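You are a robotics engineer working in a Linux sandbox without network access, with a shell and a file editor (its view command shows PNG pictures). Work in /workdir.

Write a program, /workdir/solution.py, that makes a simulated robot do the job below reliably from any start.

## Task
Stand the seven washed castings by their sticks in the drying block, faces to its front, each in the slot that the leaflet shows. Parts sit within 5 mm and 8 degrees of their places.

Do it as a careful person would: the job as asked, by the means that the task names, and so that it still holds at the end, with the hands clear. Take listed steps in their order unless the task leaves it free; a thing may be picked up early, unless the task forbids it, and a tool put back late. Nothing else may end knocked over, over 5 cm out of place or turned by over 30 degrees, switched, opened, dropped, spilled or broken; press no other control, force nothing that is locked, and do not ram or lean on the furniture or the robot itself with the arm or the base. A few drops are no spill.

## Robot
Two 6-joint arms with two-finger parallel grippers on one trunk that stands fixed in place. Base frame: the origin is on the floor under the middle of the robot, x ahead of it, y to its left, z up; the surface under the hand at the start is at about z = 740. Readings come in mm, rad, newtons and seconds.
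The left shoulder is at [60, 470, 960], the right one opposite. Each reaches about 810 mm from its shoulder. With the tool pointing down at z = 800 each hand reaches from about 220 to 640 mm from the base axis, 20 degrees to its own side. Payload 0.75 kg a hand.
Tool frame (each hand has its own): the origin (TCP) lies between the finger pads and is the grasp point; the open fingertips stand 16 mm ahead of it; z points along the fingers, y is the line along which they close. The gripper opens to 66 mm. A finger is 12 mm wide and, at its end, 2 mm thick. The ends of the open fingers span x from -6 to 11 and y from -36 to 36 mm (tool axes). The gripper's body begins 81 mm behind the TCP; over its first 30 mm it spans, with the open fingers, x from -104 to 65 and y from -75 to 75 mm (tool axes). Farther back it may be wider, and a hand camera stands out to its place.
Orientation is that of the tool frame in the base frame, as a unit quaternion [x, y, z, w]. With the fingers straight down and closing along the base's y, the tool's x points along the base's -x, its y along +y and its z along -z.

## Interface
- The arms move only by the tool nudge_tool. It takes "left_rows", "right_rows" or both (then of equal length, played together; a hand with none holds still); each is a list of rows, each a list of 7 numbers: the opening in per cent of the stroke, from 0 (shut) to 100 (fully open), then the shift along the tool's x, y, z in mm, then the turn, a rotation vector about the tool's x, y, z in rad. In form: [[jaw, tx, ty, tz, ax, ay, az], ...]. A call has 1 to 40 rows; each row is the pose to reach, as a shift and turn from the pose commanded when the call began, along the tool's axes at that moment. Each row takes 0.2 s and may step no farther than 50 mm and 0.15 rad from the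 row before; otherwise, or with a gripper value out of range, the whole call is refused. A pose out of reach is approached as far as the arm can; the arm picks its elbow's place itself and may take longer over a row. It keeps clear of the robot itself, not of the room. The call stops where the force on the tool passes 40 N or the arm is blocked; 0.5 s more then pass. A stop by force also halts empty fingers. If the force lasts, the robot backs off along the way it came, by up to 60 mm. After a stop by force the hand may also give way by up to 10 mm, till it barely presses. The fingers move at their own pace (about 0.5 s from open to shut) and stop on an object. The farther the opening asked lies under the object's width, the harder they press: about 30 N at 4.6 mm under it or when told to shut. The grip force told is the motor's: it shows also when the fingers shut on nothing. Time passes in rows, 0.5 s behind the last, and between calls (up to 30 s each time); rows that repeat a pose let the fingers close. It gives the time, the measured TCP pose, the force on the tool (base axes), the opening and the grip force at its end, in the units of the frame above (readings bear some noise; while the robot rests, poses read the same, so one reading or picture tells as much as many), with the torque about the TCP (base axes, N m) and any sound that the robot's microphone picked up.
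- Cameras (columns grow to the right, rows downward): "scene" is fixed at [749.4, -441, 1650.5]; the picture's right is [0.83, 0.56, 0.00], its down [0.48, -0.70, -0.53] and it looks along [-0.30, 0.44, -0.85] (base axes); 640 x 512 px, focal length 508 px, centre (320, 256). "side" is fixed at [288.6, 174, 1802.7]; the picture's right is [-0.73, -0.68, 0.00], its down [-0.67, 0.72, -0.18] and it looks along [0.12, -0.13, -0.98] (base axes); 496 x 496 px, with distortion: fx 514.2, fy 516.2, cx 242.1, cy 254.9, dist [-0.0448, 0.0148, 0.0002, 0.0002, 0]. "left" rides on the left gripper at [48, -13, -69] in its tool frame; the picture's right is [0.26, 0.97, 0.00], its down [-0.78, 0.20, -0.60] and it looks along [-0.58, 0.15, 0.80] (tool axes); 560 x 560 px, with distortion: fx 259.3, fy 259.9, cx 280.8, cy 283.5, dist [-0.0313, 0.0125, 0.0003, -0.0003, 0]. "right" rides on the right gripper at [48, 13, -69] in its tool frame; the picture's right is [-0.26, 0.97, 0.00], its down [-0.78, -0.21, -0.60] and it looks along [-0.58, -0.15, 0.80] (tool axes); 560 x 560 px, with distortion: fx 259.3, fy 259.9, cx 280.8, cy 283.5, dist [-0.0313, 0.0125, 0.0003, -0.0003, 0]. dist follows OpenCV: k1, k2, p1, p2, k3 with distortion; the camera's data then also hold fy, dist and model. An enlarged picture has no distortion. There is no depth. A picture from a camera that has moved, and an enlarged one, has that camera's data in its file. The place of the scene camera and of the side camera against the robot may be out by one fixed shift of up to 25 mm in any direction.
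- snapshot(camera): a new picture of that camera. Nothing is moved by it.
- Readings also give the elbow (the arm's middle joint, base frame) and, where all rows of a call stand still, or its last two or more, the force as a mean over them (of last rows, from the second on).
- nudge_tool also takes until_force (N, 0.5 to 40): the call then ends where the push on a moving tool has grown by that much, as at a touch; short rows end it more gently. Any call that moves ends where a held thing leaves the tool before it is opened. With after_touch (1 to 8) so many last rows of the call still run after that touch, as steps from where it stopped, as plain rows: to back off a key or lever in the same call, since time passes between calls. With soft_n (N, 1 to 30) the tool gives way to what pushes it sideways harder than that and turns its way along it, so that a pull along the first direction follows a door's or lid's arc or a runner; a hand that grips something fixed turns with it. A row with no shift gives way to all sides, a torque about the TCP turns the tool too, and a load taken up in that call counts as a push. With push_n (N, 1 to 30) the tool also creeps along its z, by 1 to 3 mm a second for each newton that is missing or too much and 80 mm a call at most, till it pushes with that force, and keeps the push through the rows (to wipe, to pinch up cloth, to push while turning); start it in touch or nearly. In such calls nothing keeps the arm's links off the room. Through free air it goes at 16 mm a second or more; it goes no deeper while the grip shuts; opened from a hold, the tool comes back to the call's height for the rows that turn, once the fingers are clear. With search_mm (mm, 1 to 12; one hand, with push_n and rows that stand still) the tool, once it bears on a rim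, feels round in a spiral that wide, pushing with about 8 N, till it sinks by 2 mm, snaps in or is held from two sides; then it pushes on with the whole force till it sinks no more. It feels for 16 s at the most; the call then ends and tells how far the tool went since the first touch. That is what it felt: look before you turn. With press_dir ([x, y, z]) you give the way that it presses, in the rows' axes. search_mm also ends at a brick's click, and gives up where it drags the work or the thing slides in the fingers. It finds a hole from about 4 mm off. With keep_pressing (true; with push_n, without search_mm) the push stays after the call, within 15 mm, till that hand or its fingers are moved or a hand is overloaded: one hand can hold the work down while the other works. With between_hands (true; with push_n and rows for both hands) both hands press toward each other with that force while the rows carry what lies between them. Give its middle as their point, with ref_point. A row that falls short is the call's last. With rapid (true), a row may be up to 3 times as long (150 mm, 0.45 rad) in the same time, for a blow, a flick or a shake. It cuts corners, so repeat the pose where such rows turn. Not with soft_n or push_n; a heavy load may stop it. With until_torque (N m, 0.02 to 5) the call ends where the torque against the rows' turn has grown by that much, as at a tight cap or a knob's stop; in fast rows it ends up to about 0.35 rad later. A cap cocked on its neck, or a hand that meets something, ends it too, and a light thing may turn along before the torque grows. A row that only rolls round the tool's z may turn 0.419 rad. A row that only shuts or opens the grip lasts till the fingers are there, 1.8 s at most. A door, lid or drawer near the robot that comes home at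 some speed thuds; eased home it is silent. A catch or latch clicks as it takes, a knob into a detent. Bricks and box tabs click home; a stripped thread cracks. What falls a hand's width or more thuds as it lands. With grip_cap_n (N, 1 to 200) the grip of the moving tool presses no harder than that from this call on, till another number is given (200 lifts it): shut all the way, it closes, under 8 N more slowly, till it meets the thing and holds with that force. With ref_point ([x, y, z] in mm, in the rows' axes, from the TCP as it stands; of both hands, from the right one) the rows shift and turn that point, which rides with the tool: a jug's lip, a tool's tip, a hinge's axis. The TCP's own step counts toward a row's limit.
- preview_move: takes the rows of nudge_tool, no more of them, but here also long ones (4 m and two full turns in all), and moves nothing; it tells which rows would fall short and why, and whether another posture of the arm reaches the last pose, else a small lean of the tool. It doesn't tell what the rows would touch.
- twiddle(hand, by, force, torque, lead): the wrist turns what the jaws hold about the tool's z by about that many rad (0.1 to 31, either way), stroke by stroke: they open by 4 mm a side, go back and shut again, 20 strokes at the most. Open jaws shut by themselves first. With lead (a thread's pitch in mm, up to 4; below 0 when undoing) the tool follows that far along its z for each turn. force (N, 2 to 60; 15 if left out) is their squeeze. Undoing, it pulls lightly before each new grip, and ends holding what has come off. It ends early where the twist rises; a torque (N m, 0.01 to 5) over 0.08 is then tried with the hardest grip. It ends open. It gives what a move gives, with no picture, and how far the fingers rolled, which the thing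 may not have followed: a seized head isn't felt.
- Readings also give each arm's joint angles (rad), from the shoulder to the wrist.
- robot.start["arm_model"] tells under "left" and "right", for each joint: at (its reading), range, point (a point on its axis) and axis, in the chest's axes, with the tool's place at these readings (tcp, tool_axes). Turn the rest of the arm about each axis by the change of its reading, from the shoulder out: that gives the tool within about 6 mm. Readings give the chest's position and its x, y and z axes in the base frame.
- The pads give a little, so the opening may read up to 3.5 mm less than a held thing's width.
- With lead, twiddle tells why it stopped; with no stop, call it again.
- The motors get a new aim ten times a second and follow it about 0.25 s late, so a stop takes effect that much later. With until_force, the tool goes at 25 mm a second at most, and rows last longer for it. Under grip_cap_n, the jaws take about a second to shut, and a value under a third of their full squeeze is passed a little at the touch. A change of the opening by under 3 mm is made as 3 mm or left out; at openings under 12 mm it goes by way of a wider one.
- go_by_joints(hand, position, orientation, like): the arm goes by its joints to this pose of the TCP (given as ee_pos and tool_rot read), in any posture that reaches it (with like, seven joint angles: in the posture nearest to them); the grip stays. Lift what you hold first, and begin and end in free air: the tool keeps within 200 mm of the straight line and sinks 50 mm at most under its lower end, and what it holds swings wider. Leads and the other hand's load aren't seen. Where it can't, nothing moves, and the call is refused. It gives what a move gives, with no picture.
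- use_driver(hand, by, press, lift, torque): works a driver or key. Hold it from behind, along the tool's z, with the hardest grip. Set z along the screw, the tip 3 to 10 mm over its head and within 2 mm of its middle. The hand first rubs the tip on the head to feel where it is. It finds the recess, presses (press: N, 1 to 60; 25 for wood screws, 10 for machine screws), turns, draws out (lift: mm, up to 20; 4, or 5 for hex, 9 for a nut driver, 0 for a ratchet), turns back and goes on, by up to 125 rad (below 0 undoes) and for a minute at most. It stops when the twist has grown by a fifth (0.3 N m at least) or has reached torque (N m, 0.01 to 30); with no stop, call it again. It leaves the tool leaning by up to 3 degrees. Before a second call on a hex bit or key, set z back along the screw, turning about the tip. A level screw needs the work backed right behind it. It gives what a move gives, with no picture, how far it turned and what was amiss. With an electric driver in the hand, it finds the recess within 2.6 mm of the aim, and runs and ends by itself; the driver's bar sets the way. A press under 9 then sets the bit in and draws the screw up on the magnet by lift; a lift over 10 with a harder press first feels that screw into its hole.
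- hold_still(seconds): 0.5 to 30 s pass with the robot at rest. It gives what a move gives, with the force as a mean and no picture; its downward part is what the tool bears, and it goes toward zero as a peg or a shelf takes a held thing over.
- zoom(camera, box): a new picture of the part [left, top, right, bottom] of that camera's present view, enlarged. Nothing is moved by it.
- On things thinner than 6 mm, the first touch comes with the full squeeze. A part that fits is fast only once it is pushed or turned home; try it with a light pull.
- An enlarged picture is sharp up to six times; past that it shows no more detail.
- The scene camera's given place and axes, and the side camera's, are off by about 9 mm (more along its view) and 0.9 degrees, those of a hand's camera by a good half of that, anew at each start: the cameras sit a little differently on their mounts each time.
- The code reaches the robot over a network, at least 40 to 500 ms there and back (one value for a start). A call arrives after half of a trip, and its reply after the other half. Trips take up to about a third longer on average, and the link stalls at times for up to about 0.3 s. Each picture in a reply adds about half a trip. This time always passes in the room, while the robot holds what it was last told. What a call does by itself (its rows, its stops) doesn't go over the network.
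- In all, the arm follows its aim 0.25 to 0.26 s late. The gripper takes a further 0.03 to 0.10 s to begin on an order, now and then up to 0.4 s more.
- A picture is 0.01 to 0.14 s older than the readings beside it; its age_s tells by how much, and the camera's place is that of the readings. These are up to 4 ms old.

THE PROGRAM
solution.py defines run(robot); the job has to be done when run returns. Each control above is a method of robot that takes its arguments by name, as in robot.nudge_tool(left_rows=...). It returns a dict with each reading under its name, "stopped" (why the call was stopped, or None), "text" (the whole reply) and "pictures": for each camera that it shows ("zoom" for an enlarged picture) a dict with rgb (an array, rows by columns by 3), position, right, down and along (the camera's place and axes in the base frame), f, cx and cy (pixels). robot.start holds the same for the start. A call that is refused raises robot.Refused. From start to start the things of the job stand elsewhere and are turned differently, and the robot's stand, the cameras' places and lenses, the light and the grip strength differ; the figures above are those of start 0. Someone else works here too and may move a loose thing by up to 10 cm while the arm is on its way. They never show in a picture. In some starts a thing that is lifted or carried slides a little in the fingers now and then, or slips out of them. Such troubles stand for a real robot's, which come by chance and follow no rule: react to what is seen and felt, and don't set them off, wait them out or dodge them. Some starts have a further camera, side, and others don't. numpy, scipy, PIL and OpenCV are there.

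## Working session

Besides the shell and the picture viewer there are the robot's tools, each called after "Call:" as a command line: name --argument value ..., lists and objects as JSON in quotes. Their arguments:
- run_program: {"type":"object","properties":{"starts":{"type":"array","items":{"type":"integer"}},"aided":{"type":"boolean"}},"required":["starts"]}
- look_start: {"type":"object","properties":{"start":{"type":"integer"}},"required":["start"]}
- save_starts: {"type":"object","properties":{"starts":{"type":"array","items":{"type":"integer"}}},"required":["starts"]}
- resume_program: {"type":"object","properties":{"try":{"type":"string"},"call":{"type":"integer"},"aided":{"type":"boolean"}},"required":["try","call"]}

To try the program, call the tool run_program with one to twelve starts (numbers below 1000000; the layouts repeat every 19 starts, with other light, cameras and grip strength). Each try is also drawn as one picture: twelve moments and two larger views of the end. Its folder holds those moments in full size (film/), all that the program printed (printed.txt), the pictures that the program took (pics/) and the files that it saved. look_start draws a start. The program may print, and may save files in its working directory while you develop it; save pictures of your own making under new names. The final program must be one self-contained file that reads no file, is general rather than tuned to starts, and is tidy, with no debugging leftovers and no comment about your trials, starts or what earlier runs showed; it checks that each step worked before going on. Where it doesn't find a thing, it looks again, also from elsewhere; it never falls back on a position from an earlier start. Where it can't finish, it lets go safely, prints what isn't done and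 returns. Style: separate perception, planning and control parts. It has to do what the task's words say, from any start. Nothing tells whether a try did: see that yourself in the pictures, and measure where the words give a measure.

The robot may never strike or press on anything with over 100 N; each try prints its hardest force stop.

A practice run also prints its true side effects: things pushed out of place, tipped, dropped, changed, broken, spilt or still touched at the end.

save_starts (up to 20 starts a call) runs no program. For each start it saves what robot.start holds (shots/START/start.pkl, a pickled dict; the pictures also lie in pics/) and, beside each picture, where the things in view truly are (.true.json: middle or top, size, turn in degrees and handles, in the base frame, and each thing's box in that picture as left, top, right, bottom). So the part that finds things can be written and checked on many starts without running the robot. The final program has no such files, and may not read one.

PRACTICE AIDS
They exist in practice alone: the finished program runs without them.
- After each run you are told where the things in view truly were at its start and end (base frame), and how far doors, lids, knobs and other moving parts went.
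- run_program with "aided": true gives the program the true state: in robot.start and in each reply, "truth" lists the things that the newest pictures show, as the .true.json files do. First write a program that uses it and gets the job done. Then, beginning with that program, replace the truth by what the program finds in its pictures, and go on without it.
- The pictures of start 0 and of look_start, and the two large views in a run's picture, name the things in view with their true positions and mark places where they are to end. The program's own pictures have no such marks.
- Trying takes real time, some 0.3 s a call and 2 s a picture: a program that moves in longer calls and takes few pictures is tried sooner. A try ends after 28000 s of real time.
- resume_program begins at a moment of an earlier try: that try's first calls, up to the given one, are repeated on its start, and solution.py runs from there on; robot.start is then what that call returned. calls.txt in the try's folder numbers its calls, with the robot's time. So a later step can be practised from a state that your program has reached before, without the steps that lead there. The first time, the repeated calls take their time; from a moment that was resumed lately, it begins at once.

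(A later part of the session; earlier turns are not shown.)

```bash
cd /workdir && ls && wc -l src/*
```

```text
build.py
dev.py
ed.py
exp1.py
exp2.py
explib.py
geo.py
grid.py
kin.py
layouts.json
lg.sh
lint.py
mont.py
ov.py
pics
poses11.py
rl.py
runs
shots
sol.py
solution.py
src
src_v1
src_v2
start0
t1.py
t10.py
t11.py
t12.py
t13.py
t2.py
t3.py
t4.py
t5.py
t6.py
t7.py
t8.py
t9.py
t_avg.py
t_avg2.py
t_blk.py
t_board.py
t_col.py
t_dbg.py
t_find.py
t_fing.py
t_mount.py
t_plan.py
v
   26 src/00_head.py
   95 src/10_things.py
   98 src/20_geometry.py
   99 src/30_view.py
  130 src/32_edges.py
  125 src/34_board.py
  243 src/36_find.py
  144 src/38_held.py
  103 src/40_chain.py
  128 src/45_room.py
  158 src/50_plan.py
  257 src/60_arm.py
  382 src/70_job.py
 1988 total
```

```bash
cd /workdir && cat src/00_head.py src/10_things.py src/20_geometry.py src/30_view.py
```

```text
"""Stand seven washed castings, by their sticks, in the drying block.

The file has five parts: what the things look like, small geometry helpers, perception, planning and control;
the job itself comes last.  Lengths are in mm and angles in rad.  Poses are 4x4 matrices.  The world frame is
the work board's: its origin lies on the floor under the board's middle, x points away from the robot, y to
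the left and z up.
"""
import copy
import functools
import itertools
from dataclasses import dataclass, replace

import cv2
import numpy as np
from scipy import ndimage
from scipy.linalg import block_diag
from scipy.optimize import least_squares, linprog, minimize
from scipy.spatial import ConvexHull
from scipy.spatial.transform import Rotation

DEG = np.pi / 180



def trace(*words):
    pass

# ======================================================================================================
# The things
# ======================================================================================================

TABLE_Z, BOARD_Z, RAIL_Z, BLOCK_Z = 740.0, 751.0, 760.0, 791.0
BOARD_HALF = np.array([115.0, 450.0])
GRID_ORIGIN, GRID_PITCH, BOLD_EVERY = np.array([15.0, 0.0]), 10.0, 5
RAIL_WIDTH = 8.0
# Each pair of rails: x of the near and of the far one, y of their right and left ends.
RAILS = ((-30.0, 52.0, 240.0, 420.0), (-100.0, -13.0, -120.0, 160.0), (-30.0, 52.0, -430.0, -250.0))

BLOCK_HALF = np.array([40.0, 180.0])
SLOT_FRAME_HALF = np.array([5.6, 9.5])
DOT_OFFSET, DOT_RADIUS = 20.0, 6.93
SLOT_DEPTH, MARK_THICKNESS = 25.0, 0.2

STICK_HALF_WIDTH, STICK_HALF_THICK = 4.95, 1.0
STICK_CLEAN, STICK_LENGTH = 64.0, 112.0
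FACE_Z = 6.5


@dataclass(frozen=True)
class Casting:
    """A casting on its stick.  Its frame: origin at the stick's tip, x up the stick, z out of the face."""
    name: str
    colour: str
    outline: tuple
    stick_top: float
    slot: tuple
    step: int


def _mirrored(points):
    return tuple((x, -y) for x, y in reversed(points))


def _symmetric(half):
    return half + _mirrored(half)


_WALL = ((91.5, -24.4), (129.0, -24.4), (129.0, -19.5), (102.0, 23.0), (102.0, 31.6), (91.5, 31.6))
_STONE_PORTAL = _symmetric(((120.3, 22.0), (114.3, 22.0), (114.3, 46.3), (52.5, 46.3), (52.5, 32.3), (57.0, 33.5),
                            (70.0, 37.3), (80.0, 38.3), (88.0, 37.0), (94.0, 33.0), (99.0, 26.0), (102.5, 16.0),
                            (104.0, 5.0)))
_BRICK_PORTAL = _symmetric(((115.0, 51.7), (48.5, 51.7), (48.5, 28.5), (60.0, 32.5), (72.0, 34.3), (82.0, 32.5),
                            (89.0, 27.0), (94.0, 18.0), (97.4, 5.0)))
_BRIDGE = _symmetric(((115.0, 63.2), (50.0, 63.2), (50.0, 36.2), (85.5, 36.2), (91.5, 26.0), (95.5, 15.0), (97.3, 5.0)))

# The leaflet: step 2 fills the back row, step 3 the front row.  Slots are given in the block's frame (x to its
# back, y to the left as seen from its front); the dot beside each slot has the colour of its casting.
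CASTINGS = (
    Casting("left-hand stone wall", "stone", _WALL, 91.5, (22.0, 135.0), 2),
    Casting("right-hand stone wall", "stone", _mirrored(_WALL), 91.5, (22.0, 45.0), 2),
    Casting("left-hand brick wall", "brick", _WALL, 91.5, (22.0, -45.0), 2),
    Casting("right-hand brick wall", "brick", _mirrored(_WALL), 91.5, (22.0, -135.0), 2),
    Casting("stone portal", "stone", _STONE_PORTAL, 100.0, (-22.0, 125.0), 3),
    Casting("brick portal", "brick", _BRICK_PORTAL, 97.5, (-22.0, 12.0), 3),
    Casting("bridge face", "sand", _BRIDGE, 97.5, (-22.0, -118.0), 3),
)


# Brightness, red-green and yellow-blue tone against the mat (see tones), and how far each may stray.
COLOURS = {
    "stick": ((-0.2, 0.245, 0.11), (0.5, 0.06, 0.05)),
    "held stick": ((-0.6, 0.27, 0.13), (1.1, 0.11, 0.10)),
    "wash": ((-0.95, 0.21, -0.33), (0.6, 0.12, 0.12)),
    "stone": ((-0.65, 0.10, -0.11), (0.6, 0.06, 0.07)),
    "brick": ((-0.55, 0.69, 0.21), (0.7, 0.22, 0.14)),
    "sand": ((-0.3, 0.18, 0.27), (0.5, 0.08, 0.10)),
    "block": ((-0.6, 0.26, 0.165), (0.6, 0.08, 0.06)),
    "frame": ((-1.5, 0.06, 0.0), (1.0, 0.14, 0.11)),
    "stone dot": ((-0.3, 0.03, -0.05), (0.8, 0.11, 0.11)),
    "brick dot": ((-0.5, 0.62, 0.16), (0.8, 0.2, 0.15)),
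    "sand dot": ((-0.2, 0.16, 0.25), (0.7, 0.08, 0.08)),
}

# The outline that a hand's camera sees of a finger's end, in the tool frame, y counted from the pad outwards.
FINGER_OUTLINE = np.array([[12.2, 9.0, -4.0], [9.2, 2.4, 10.7], [7.5, 1.1, 16.2], [-2.9, 1.0, 16.1], [-9.7, 2.8, -4.0]])
FINGER_BODY = np.vstack([FINGER_OUTLINE, [[7.5, 3.0, 16.2], [19.0, 26.0, -42.0], [19.0, 1.0, -42.0], [-25.0, 5.0, -50.0],
                                          [-25.0, 30.0, -50.0]]])
FINGER_ROOT = np.array([[x, y, z] for x, z in ((20.0, -36.0), (0.0, -40.0), (22.0, -50.0)) for y in (6.0, 45.0)])
FULL_OPENING = 66.0
PAD = np.array([2.0, 0.0, 9.0])

# The hand as convex pieces, each with the room that it needs.  A piece is a list of cross-sections
# (z, least x, greatest x, least y, greatest y) in the tool frame; a finger's y counts from its pad outwards.
FINGER_PIECES = ((0.5, ((16.2, -3, 7.5, 0, 3), (-4, -10, 12.2, 0, 10))),
                 (3.0, ((-4, -10, 12.2, 0, 10), (-45, -25, 20, 0, 32), (-81, -25, 22, 0, 45))))
HAND_PIECES = ((8.0, ((-81, -30, 35, -75, 75), (-111, -30, 35, -75, 75))),
               (7.0, ((-58, 36, 65, -32, 32), (-111, 30, 65, -32, 32))),
               (9.0, ((-80, -66, -60, -22, 22), (-96, -104, -25, -22, 22), (-117, -112, -25, -22, 22), (-145, -70, -25, -22, 22))),
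               (10.0, ((-111, -38, 38, -38, 38), (-235, -38, 38, -38, 38))))
# The plate that the robot stands on: its front and its top, in the base frame.
STAND_X, STAND_Z = 190.0, 833.0

# ======================================================================================================
# Geometry
# ======================================================================================================

def frame(position=(0, 0, 0), rotation=None):
    pose = np.eye(4)
    pose[:3, 3] = position
    if rotation is not None:
        pose[:3, :3] = rotation
    return pose


def turn(vector):
    """The rotation matrix of a rotation vector."""
    return cv2.Rodrigues(np.asarray(vector, float))[0]


def turn_vector(rotation):
    return Rotation.from_matrix(rotation).as_rotvec()


def flat(x, y, yaw, z=0.0):
    return frame((x, y, z), turn((0, 0, yaw)))


def yaw_of(pose):
    return np.arctan2(pose[1, 0], pose[0, 0])


def inverse(pose):
    return frame(-pose[:3, 3] @ pose[:3, :3], pose[:3, :3].T)


def apply(pose, points):
    return np.asarray(points, float) @ pose[:3, :3].T + pose[:3, 3]


def nudged(pose, change):
    """The pose shifted by change[:3] and turned about its own origin by change[3:], both in the outer axes."""
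    return frame(pose[:3, 3] + change[:3], turn(change[3:]) @ pose[:3, :3])


def difference(pose, start):
    """The change that nudges start to pose."""
    return np.r_[pose[:3, 3] - start[:3, 3], turn_vector(pose[:3, :3] @ start[:3, :3].T)]


def raised(pose, height):
    return frame(pose[:3, 3] + (0, 0, height), pose[:3, :3])


def unit(vectors):
    return vectors / np.maximum(np.linalg.norm(vectors, axis=-1, keepdims=True), 1e-12)


def at_height(points, z):
    points = np.asarray(points, float)
    return np.concatenate([points, np.broadcast_to(z, points.shape[:-1])[..., None]], axis=-1)


def rectangle(centre, half):
    return np.asarray(centre) + np.array([[-1, -1], [1, -1], [1, 1], [-1, 1]]) * half


def along_line(corners, step, margin=0.0, closed=True):
    """Evenly spread points on a polygon's sides, clear of its corners, and the sides' directions there."""
    corners = np.asarray(corners, float)
    points, directions = [], []
    for a, b in zip(corners if closed else corners[:-1], np.roll(corners, -1, axis=0)):
        length = np.linalg.norm(b - a)
        count = max(1, round((length - 2 * margin) / step))
        distances = margin + (np.arange(count) + 0.5) * (length - 2 * margin) / count
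        points.append(a + distances[:, None] * unit(b - a))
        directions.append(np.tile(unit(b - a), (count, 1)))
    return np.vstack(points), np.vstack(directions)


def rail_outlines():
    return [rectangle((x, (y0 + y1) / 2), np.array([RAIL_WIDTH, y1 - y0]) / 2)
            for near, far, y0, y1 in RAILS for x in (near, far)]



def circle(centre, radius, start=0.0, end=2 * np.pi, count=17):
    angles = np.linspace(start, end, count)
    return np.asarray(centre) + radius * np.c_[np.cos(angles), np.sin(angles)]


def stick_outline(length):
    """The stick from its round tip up to this length, counter-clockwise as every outline here."""
    tip = circle((STICK_HALF_WIDTH, 0), STICK_HALF_WIDTH, np.pi / 2, 3 * np.pi / 2, 17)
    return np.vstack([(length, STICK_HALF_WIDTH), tip, (length, -STICK_HALF_WIDTH)])


def edges_of(outline, z, step, margin=0.0, closed=True):
    points, ways = along_line(outline, step, margin, closed)
    return at_height(points, z), at_height(ways, 0.0)

# ======================================================================================================
# Perception
# ======================================================================================================

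def picture_pose(picture):
    """The camera's pose as the robot tells it (x right, y down, z along the view)."""
    u, _, vt = np.linalg.svd(np.column_stack([picture["right"], picture["down"], picture["along"]]))
    return frame(picture["position"], u @ vt)


class View:
    """A picture with its lens, the camera's pose, and a mask of what the fingers hide."""

    def __init__(self, picture, pose):
        self.rgb = np.asarray(picture["rgb"], np.float32)
        self.tone = None
        self.focal = np.array([picture["f"], picture.get("fy", picture["f"])])
        self.centre = np.array([picture["cx"], picture["cy"]]) - 0.5
        self.dist = np.array(picture.get("dist", np.zeros(5)), float)
        self.pose = pose
        self.clear = np.ones(self.rgb.shape[:2], np.float32)

    def at(self, pose):
        other = copy.copy(self)
        other.pose = pose
        return other

    def project(self, points):
        local = (points - self.pose[:3, 3]) @ self.pose[:3, :3]
        depth = np.maximum(local[..., 2], 1e-3)
        x, y = local[..., 0] / depth, local[..., 1] / depth
        k1, k2, p1, p2, _ = self.dist
        r2 = np.minimum(x * x + y * y, 4.0)
        gain = 1 + k1 * r2 + k2 * r2 * r2
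        bent = np.stack([x * gain + 2 * p1 * x * y + p2 * (r2 + 2 * x * x),
                         y * gain + 2 * p2 * x * y + p1 * (r2 + 2 * y * y)], axis=-1)
        return np.clip(bent * self.focal + self.centre, -9e3, 9e3)

    def rays(self, pixels):
        """The directions of pixels in the camera's own axes."""
        bent = ((pixels - self.centre) / self.focal).reshape(-1, 1, 2)
        return at_height(cv2.undistortPoints(bent, np.eye(3), self.dist).reshape(-1, 2), 1.0)

    def sample(self, image, pixels):
        """An image's values at these pixels; zero outside it."""
        shape = pixels.shape[:-1]
        count = int(np.prod(shape))
        packed = np.zeros((-(-max(count, 1) // 1024) * 1024, 2), np.float32)
        packed[:count] = pixels.reshape(-1, 2)
        values = cv2.remap(image, packed.reshape(-1, 1024, 2), None, cv2.INTER_LINEAR)
        return values.reshape(len(packed), -1)[:count].reshape(shape + image.shape[2:])

    def sees(self, points):
        return self.sample(self.clear, self.project(points)) > 0.99


def on_plane(camera, rays, z):
    """Where rays, given in the camera's axes, meet the level plane at height z."""
    directions = rays @ camera[:3, :3].T
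    return camera[:3, 3] + directions * ((z - camera[2, 3]) / np.minimum(directions[:, 2], -1e-3))[:, None]


def tones(rgb, white):
    """Brightness, red-green and yellow-blue tone of each pixel, as logarithms against the mat's grey."""
    red, green, blue = np.moveaxis(np.log((rgb + 6) / (white + 6)), -1, 0)
    return np.stack([(red + green + blue) / 3, red - green, green - blue], axis=-1).astype(np.float32)


def mat_colour(view):
    """The mat is the coolest of the bright things in a picture of the board."""
    pixels = cv2.GaussianBlur(view.rgb, (0, 0), 2)[view.clear > 0.99]
    level = pixels.mean(axis=1)
    pixels = pixels[level > 0.7 * np.percentile(level, 90)]
    warmth = np.log(pixels[:, 0] / np.maximum(pixels[:, 2], 1))
    return np.median(pixels[warmth < np.percentile(warmth, 3) + 0.04], axis=0)



def set_tones(view, cast):
    """Give a view its tones.  cast is the mat's colour in this camera; the exposure changes from picture to picture."""
    smooth = cv2.GaussianBlur(view.rgb, (0, 0), 1.0)
    tone = tones(smooth, cast)
    levels = tone[..., 0][(np.hypot(tone[..., 1], tone[..., 2]) < 0.05) & (view.clear > 0.99)]
    if len(levels) < 3000:
        levels = tone[..., 0][view.clear > 0.99] + 0.15
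    view.tone = tones(smooth, cast * np.exp(np.percentile(levels, 70)))


def likeness(view, colour):
    """How well each pixel has this colour, from 0 to 1."""
    middle, stray = np.float32(COLOURS[colour])
    return 1 / (1 + (((view.tone - middle) / stray) ** 2).sum(axis=-1) ** 2)


def tint(view, colour):
    """How far each pixel's tone has gone from grey (0) towards this colour (1), whatever its brightness."""
    tone = np.float32(COLOURS[colour][0][1:])
    return view.tone[..., 1:] @ tone / (tone @ tone)
```

```bash
cd /workdir && cat src/32_edges.py src/34_board.py
```

```text
# ---- fitting a model's edges to a picture ------------------------------------------------------------

def edge_points(view, image, points, ways, reach, blur):
    """Look across each edge, reach pixels to both sides, for the image's steepest step.

    A one-channel image has to fall towards the right of an edge's way; one of three channels may change in any
    way.  Gives the steps' pixels, the edges' normals and the steps' heights.
    """
    pixels = view.project(points)
    along = unit(view.project(points + 0.1 * ways) - pixels)
    normals = along[:, ::-1] * (-1, 1)
    margin = int(np.ceil(6 * blur))
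    offsets = np.arange(-2 * int(reach) - margin - 2, 2 * int(reach) + margin + 3) / 2
    spots = (pixels[:, None, None] + offsets[:, None, None] * normals[:, None, None]
             + np.linspace(-3, 3, 7)[:, None] * blur * along[:, None, None])
    slopes = ndimage.gaussian_filter1d(view.sample(image, spots).mean(axis=2), 2 * blur, axis=1, order=1) * 5 * blur
    slopes = -slopes if image.ndim == 2 else np.linalg.norm(slopes, axis=-1)
    clear = view.sample(view.clear, spots[:, :, 3]) > 0.99
    clear = ndimage.minimum_filter1d(clear, margin + 1, axis=1)[:, margin:-margin]
    slopes, offsets = slopes[:, margin:-margin], offsets[margin:-margin]
    peaks = (slopes[:, 1:-1] >= slopes[:, :-2]) & (slopes[:, 1:-1] > slopes[:, 2:]) & clear[:, 1:-1]
    merit = peaks * slopes[:, 1:-1] * np.exp(-0.5 * (offsets[1:-1] / reach) ** 2)
    rows, best = np.arange(len(points)), np.argmax(merit, axis=1) + 1
    before, peak, after = (slopes[rows, best + k] for k in (-1, 0, 1))
    shift = offsets[best] + 0.25 * (after - before) / np.maximum(2 * peak - before - after, 1e-9)
    heights = np.where((merit.max(axis=1) > 0) & clear[:, len(offsets) // 2], peak, 0.0)
    return pixels + normals * np.where(heights > 0, shift, 0)[:, None], normals, heights


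def derivative(function, at, steps):
    value = function(at)
    return np.column_stack([(function(at + step) - value) / step.sum() for step in np.diag(steps)])


def settle(misses, start, doubt, noise):
    """The change, with zero as its prior and doubt as that prior's covariance, that makes the misses small.

    Gives the change, its covariance and which of the misses fit.
    """
    change, firmness = start, np.linalg.inv(doubt)
    steps = 0.01 * np.sqrt(np.diag(doubt))
    for width in (8, 4, 2, 1.5, 1.5):
        values, slopes = misses(change) / noise, derivative(misses, change, steps) / np.reshape(noise, (-1, 1))
        weighted = slopes.T / (1 + (values / width) ** 2)
        spread = np.linalg.inv(weighted @ slopes + firmness)
        change = change - spread @ (weighted @ values + firmness @ change)
    return change, spread, np.abs(misses(change) / noise) < 2.5


def fit_edges(groups, doubt, reaches, noise=0.3):
    """Fit a model to pictures.

    Each group is (view, image, least step, model); model(change) gives its edge points, their ways and the view's
    pose.  reaches and noise are in mm.  Gives the change, its covariance and the share of each group that fits.
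    """
    change = np.zeros(len(doubt))
    for reach in reaches:
        found = []
        for view, image, least, model in groups:
            points, ways, pose = model(change)
            scale = view.focal[0] / np.median(np.linalg.norm(points - pose[:3, 3], axis=1))
            pixels, normals, heights = edge_points(view.at(pose), image, points, ways, max(2.0, reach * scale),
                                                   float(np.clip(0.1 * reach * scale, 1.0, 3.0)))
            found.append((heights > least, pixels, normals, scale, view.at(pose).sees(points).sum()))

        def misses(change):
            values = []
            for (view, _, _, model), (used, pixels, normals, scale, _) in zip(groups, found):
                points, _, pose = model(change)
                values.append(((view.at(pose).project(points) - pixels) * normals).sum(axis=1)[used] / scale)
            return np.concatenate(values)

        counts = [used.sum() for used, *_ in found]
        noises = np.repeat(np.maximum(np.broadcast_to(noise, len(groups)), reach / 6), counts)
        change, spread, fits = settle(misses, change, doubt, noises)
    parts = np.split(fits, np.cumsum(counts)[:-1])
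    return change, spread, [part.sum() / max(seen, 0.3 * len(used)) for part, (used, *_, seen) in zip(parts, found)]


def spread_of(shift, angle):
    """The covariance of a pose that is in doubt by this shift and this angle along each axis."""
    return np.diag(np.r_[np.broadcast_to(shift, 3), np.broadcast_to(angle, 3)] ** 2)


# ---- the camera's place on the hand, from the fingers' outlines ----------------------------------------

def on_finger(points, opening, side):
    return (points + (0, opening / 2, 0)) * (1, side, 1)


def hide_fingers(view, mount, opening):
    """Mark in a hand camera's view what the fingers hide."""
    hidden = np.zeros(view.clear.shape, np.uint8)
    for side, shape in itertools.product((1, -1), (FINGER_BODY, FINGER_ROOT)):
        corners = on_finger(shape, opening, side)
        points = np.vstack([np.linspace(a, b, 5) for a, b in itertools.combinations(corners, 2)])
        cv2.fillConvexPoly(hidden, cv2.convexHull(np.int32(view.at(mount).project(points))), 1)
    hidden[max(0, int(view.centre[1] + 0.45 * view.focal[1])):] = 1
    margin = 2 * int(view.focal[0] / 130) + 1
    view.clear = 1 - cv2.dilate(hidden, np.ones((margin, margin))).astype(np.float32)


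def locate_mount(views, openings):
    """The camera's pose in the tool frame, from views, in that frame, of the fingers before something bright."""
    points, ways = along_line(FINGER_OUTLINE, 2.5, 0.5, closed=False)
    greys = [cv2.GaussianBlur(view.rgb.mean(axis=2), (0, 0), 1.0) for view in views]
    greys = [np.minimum(grey / np.percentile(grey, 70), 0.7) for grey in greys]

    def contrast(shift):
        total = 0.0
        for view, grey, opening, side in ((*seen, side) for seen in zip(views, greys, openings) for side in (1, -1)):
            moved, edge = view.at(nudged(view.pose, np.r_[shift, 0, 0, 0])), on_finger(points, opening, side)
            pixels = moved.project(edge)
            across = side * unit(moved.project(edge + 0.1 * ways * (1, side, 1)) - pixels)[:, ::-1] * (-1, 1)
            steps = np.array([4, 8, 14])[:, None, None] * across
            total += ((view.sample(grey, pixels + steps) - view.sample(grey, pixels - steps))
                      * view.sample(view.clear, pixels - steps)).sum()
        return total

    sight = views[0].pose[:3, :3]
    tries = itertools.product(np.arange(-12, 13, 2), np.arange(-12, 13, 2), np.arange(-20, 21, 5))
    shift = max((sight @ np.array(shift) for shift in tries), key=contrast)
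    start = nudged(views[0].pose, np.r_[shift, 0, 0, 0])
    groups = [(view, -side * grey, 0.1, lambda change, opening=opening, side=side:
               (on_finger(points, opening, side), ways * (1, side, 1), nudged(start, change)))
              for view, grey, opening in zip(views, greys, openings) for side in (1, -1)]
    change, _, shares = fit_edges(groups, spread_of(6.0, 0.25 * DEG), (3.0, 1.5, 0.7), noise=0.15)
    return nudged(start, change) if min(shares) > 0.5 else None

# ---- the camera's pose, from the grid on the board ---------------------------------------------------

def mat_mask(view):
    tone = cv2.GaussianBlur(view.tone, (0, 0), 1.1)
    return (np.hypot(tone[..., 1], tone[..., 2]) < 0.085) & (tone[..., 0] > -0.9) & (view.clear > 0.99)


def grid_points(view, mask):
    """Points on thin bright lines: their rays, the normals of the planes through those lines, their strengths."""
    sigma = float(np.clip(0.7 * view.focal[0] / (view.pose[2, 3] - BOARD_Z), 1.1, 3.0))
    grey = np.log(view.rgb.mean(axis=2) + 8)
    gx, gy, xx, xy, yy = (ndimage.gaussian_filter(grey, sigma, order=order)
                          for order in ((0, 1), (1, 0), (0, 2), (1, 1), (2, 0)))
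    spread = np.hypot((xx - yy) / 2, xy)
    across, lengthwise = spread - (xx + yy) / 2, spread + (xx + yy) / 2
    angle = 0.5 * np.arctan2(-2 * ndimage.gaussian_filter(xy, 1.5 * sigma), ndimage.gaussian_filter(yy - xx, 1.5 * sigma))
    normal = np.stack([np.cos(angle), np.sin(angle)], axis=-1)
    offset = (gx * normal[..., 0] + gy * normal[..., 1]) / np.maximum(across, 1e-9)
    keep = (ndimage.binary_erosion(mask, iterations=int(2 * sigma) + 1) & (np.abs(offset) < 0.55)
            & (across * sigma ** 2 > 0.004) & (np.abs(lengthwise) < 0.5 * across))
    normal = normal[keep]
    pixels, ways = np.argwhere(keep)[:, ::-1] + offset[keep][:, None] * normal, normal[:, ::-1] * (-1, 1)
    spots = pixels + sigma * (np.array([0, -3, 3])[:, None, None, None] * normal + np.arange(-4, 5, 2)[:, None, None] * ways)
    middle, *sides = np.median(view.sample(ndimage.gaussian_filter(grey, 0.7 * sigma), spots), axis=1)
    strength = middle - np.maximum(*sides)
    if (strength > 0.01).sum() < 200:
        return None
    rays = view.rays(pixels)
    planes = unit(np.cross(rays, view.rays(pixels + ways)))
    spots = on_plane(view.pose, rays, BOARD_Z)
    strength *= np.linalg.norm(spots - view.pose[:3, 3], axis=1) < 1.8 * (view.pose[2, 3] - BOARD_Z)
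    strength *= np.abs(spots[:, 0]) < BOARD_HALF[0] - 14
    best = np.argsort(-strength)[:min(6000, (strength > max(0.01, 0.2 * np.percentile(strength, 90))).sum())]
    return (rays[best], planes[best], strength[best]) if len(best) >= 200 else None


def fit_grid(camera, doubt, rays, planes):
    """The camera's pose up to whole grid squares and its covariance; each point's axis, its line, and whether it is on it."""
    index = np.arange(len(rays))
    normals, sights = planes @ camera[:3, :3].T, unit(rays) @ camera[:3, :3].T
    runs = np.argmin(np.abs(normals[:, :2]), axis=1)
    axis = 1 - runs

    def slants(angles):
        rotation = turn(angles).T
        return (normals @ rotation)[index, runs] / np.sqrt(1 - (sights @ rotation)[index, runs] ** 2)

    def squares(change):
        spots = on_plane(nudged(camera, change), rays, BOARD_Z)[index, axis]
        return (spots - GRID_ORIGIN[axis]) / GRID_PITCH

    def phases(free, chosen):
        waves = chosen * np.exp(2j * np.pi * squares(np.r_[0, 0, free]))
        return np.array([waves[axis == 0].sum(), waves[axis == 1].sum()]) / chosen.sum()

    def discord(free, chosen):
        return free @ np.linalg.solve(doubt[2:, 2:], free) / 2 - 40 * np.abs(phases(free, chosen)).sum()

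    def misses(change):
        return ((squares(change) + 0.5) % 1 - 0.5) * GRID_PITCH

    angles = settle(slants, np.zeros(3), doubt[3:, 3:] / 15, 0.03)[0]
    straight = np.abs(slants(angles)) < 0.2
    if straight.sum() < 150:
        return None
    spots = on_plane(camera, rays, BOARD_Z)
    distance = np.linalg.norm(spots - np.median(spots[straight], axis=0), axis=1)
    inner = straight & (distance <= np.percentile(distance[straight], 40))
    heights = np.arange(-0.2, 0.2, 0.004) * (camera[2, 3] - BOARD_Z)
    free = min((np.r_[height, angles] for height in heights), key=lambda free: discord(free, inner))
    for chosen in (inner, straight):
        simplex = np.vstack([free, free + np.diag([1.5, *np.full(3, 0.4 * DEG)])])
        free = minimize(discord, free, args=(chosen,), method="Nelder-Mead", options=dict(initial_simplex=simplex, xatol=0.1, fatol=0.01)).x
    change = np.r_[-np.angle(phases(free, straight)) / (2 * np.pi) * GRID_PITCH, free]
    good = straight & (np.abs(misses(change)) < 1.2)
    if good.mean() < 0.45 or min(good[axis == 0].sum(), good[axis == 1].sum()) < 60:
        return None
    fit = least_squares(lambda change: misses(change)[good], change, loss="cauchy", f_scale=0.5, x_scale=[1] * 3 + [0.01] * 3)
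    spread = np.linalg.pinv(fit.jac.T @ fit.jac) * 0.35 ** 2 * good.sum() / 40
    return nudged(camera, fit.x), spread, axis, np.round(squares(fit.x)).astype(int), good


def board_landmarks():
    """Pairs of points, one on the mat and one just off it, along the board's rim and the rails."""
    points, ways = along_line(rectangle((0, 0), BOARD_HALF), 8)
    outward = ways[:, ::-1] * (1, -1)
    on_mat, off_mat = [at_height(points - 4 * outward, BOARD_Z)], [at_height(points + 7 * outward, BOARD_Z)]
    for outline in rail_outlines():
        points, ways = along_line(outline, 4)
        outward = ways[:, ::-1] * (1, -1)
        on_mat.append(at_height(points + 9 * outward, RAIL_Z))
        off_mat.append(at_height(points - 4 * outward, RAIL_Z))
    return np.vstack(on_mat), np.vstack(off_mat)


def locate_on_board(view, doubt):
    """The camera's pose from the mat's grid, and its covariance; or None.  doubt is that of the view's own pose."""
    mask = mat_mask(view)
    lines = grid_points(view, mask)
    fit = lines and fit_grid(view.pose, doubt + spread_of(1.0, 0.3 * DEG), *lines[:2])
    if fit is None:
        return None
    strength, (camera, spread, axis, line, good) = lines[2], fit
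    stray = 4 + 1.5 * np.sqrt(np.diag(doubt)[:2].max())
    bold = np.zeros((2, BOLD_EVERY))
    for a, k in itertools.product(range(2), range(BOLD_EVERY)):
        chosen = good & (axis == a) & ((line + k) % BOLD_EVERY == 0)
        if chosen.sum() > 15:
            bold[a, k] = np.log(np.median(strength[chosen]) / np.median(strength[good & (axis == a)]))
    on_mat, off_mat = board_landmarks()
    mat = mask.astype(np.float32)
    other = view.clear * (1 - mat)

    def score(steps):
        shifted = view.at(nudged(camera, np.r_[GRID_PITCH * np.array(steps), 0, 0, 0, 0]))
        on, off = shifted.project(on_mat), shifted.project(off_mat)
        agreement = (view.sample(mat, on) * view.sample(other, off) - view.sample(mat, off)).sum()
        strayed = np.linalg.norm(shifted.pose[:2, 3] - view.pose[:2, 3]) / stray
        return agreement / 12 + 15 * (bold[0, steps[0] % BOLD_EVERY] + bold[1, steps[1] % BOLD_EVERY]) - strayed ** 2 / 2

    reach = int(3 * stray / GRID_PITCH) + 1
    steps = max(itertools.product(range(-reach, reach + 1), repeat=2), key=score)
    return nudged(camera, np.r_[GRID_PITCH * np.array(steps), 0, 0, 0, 0]), spread
```

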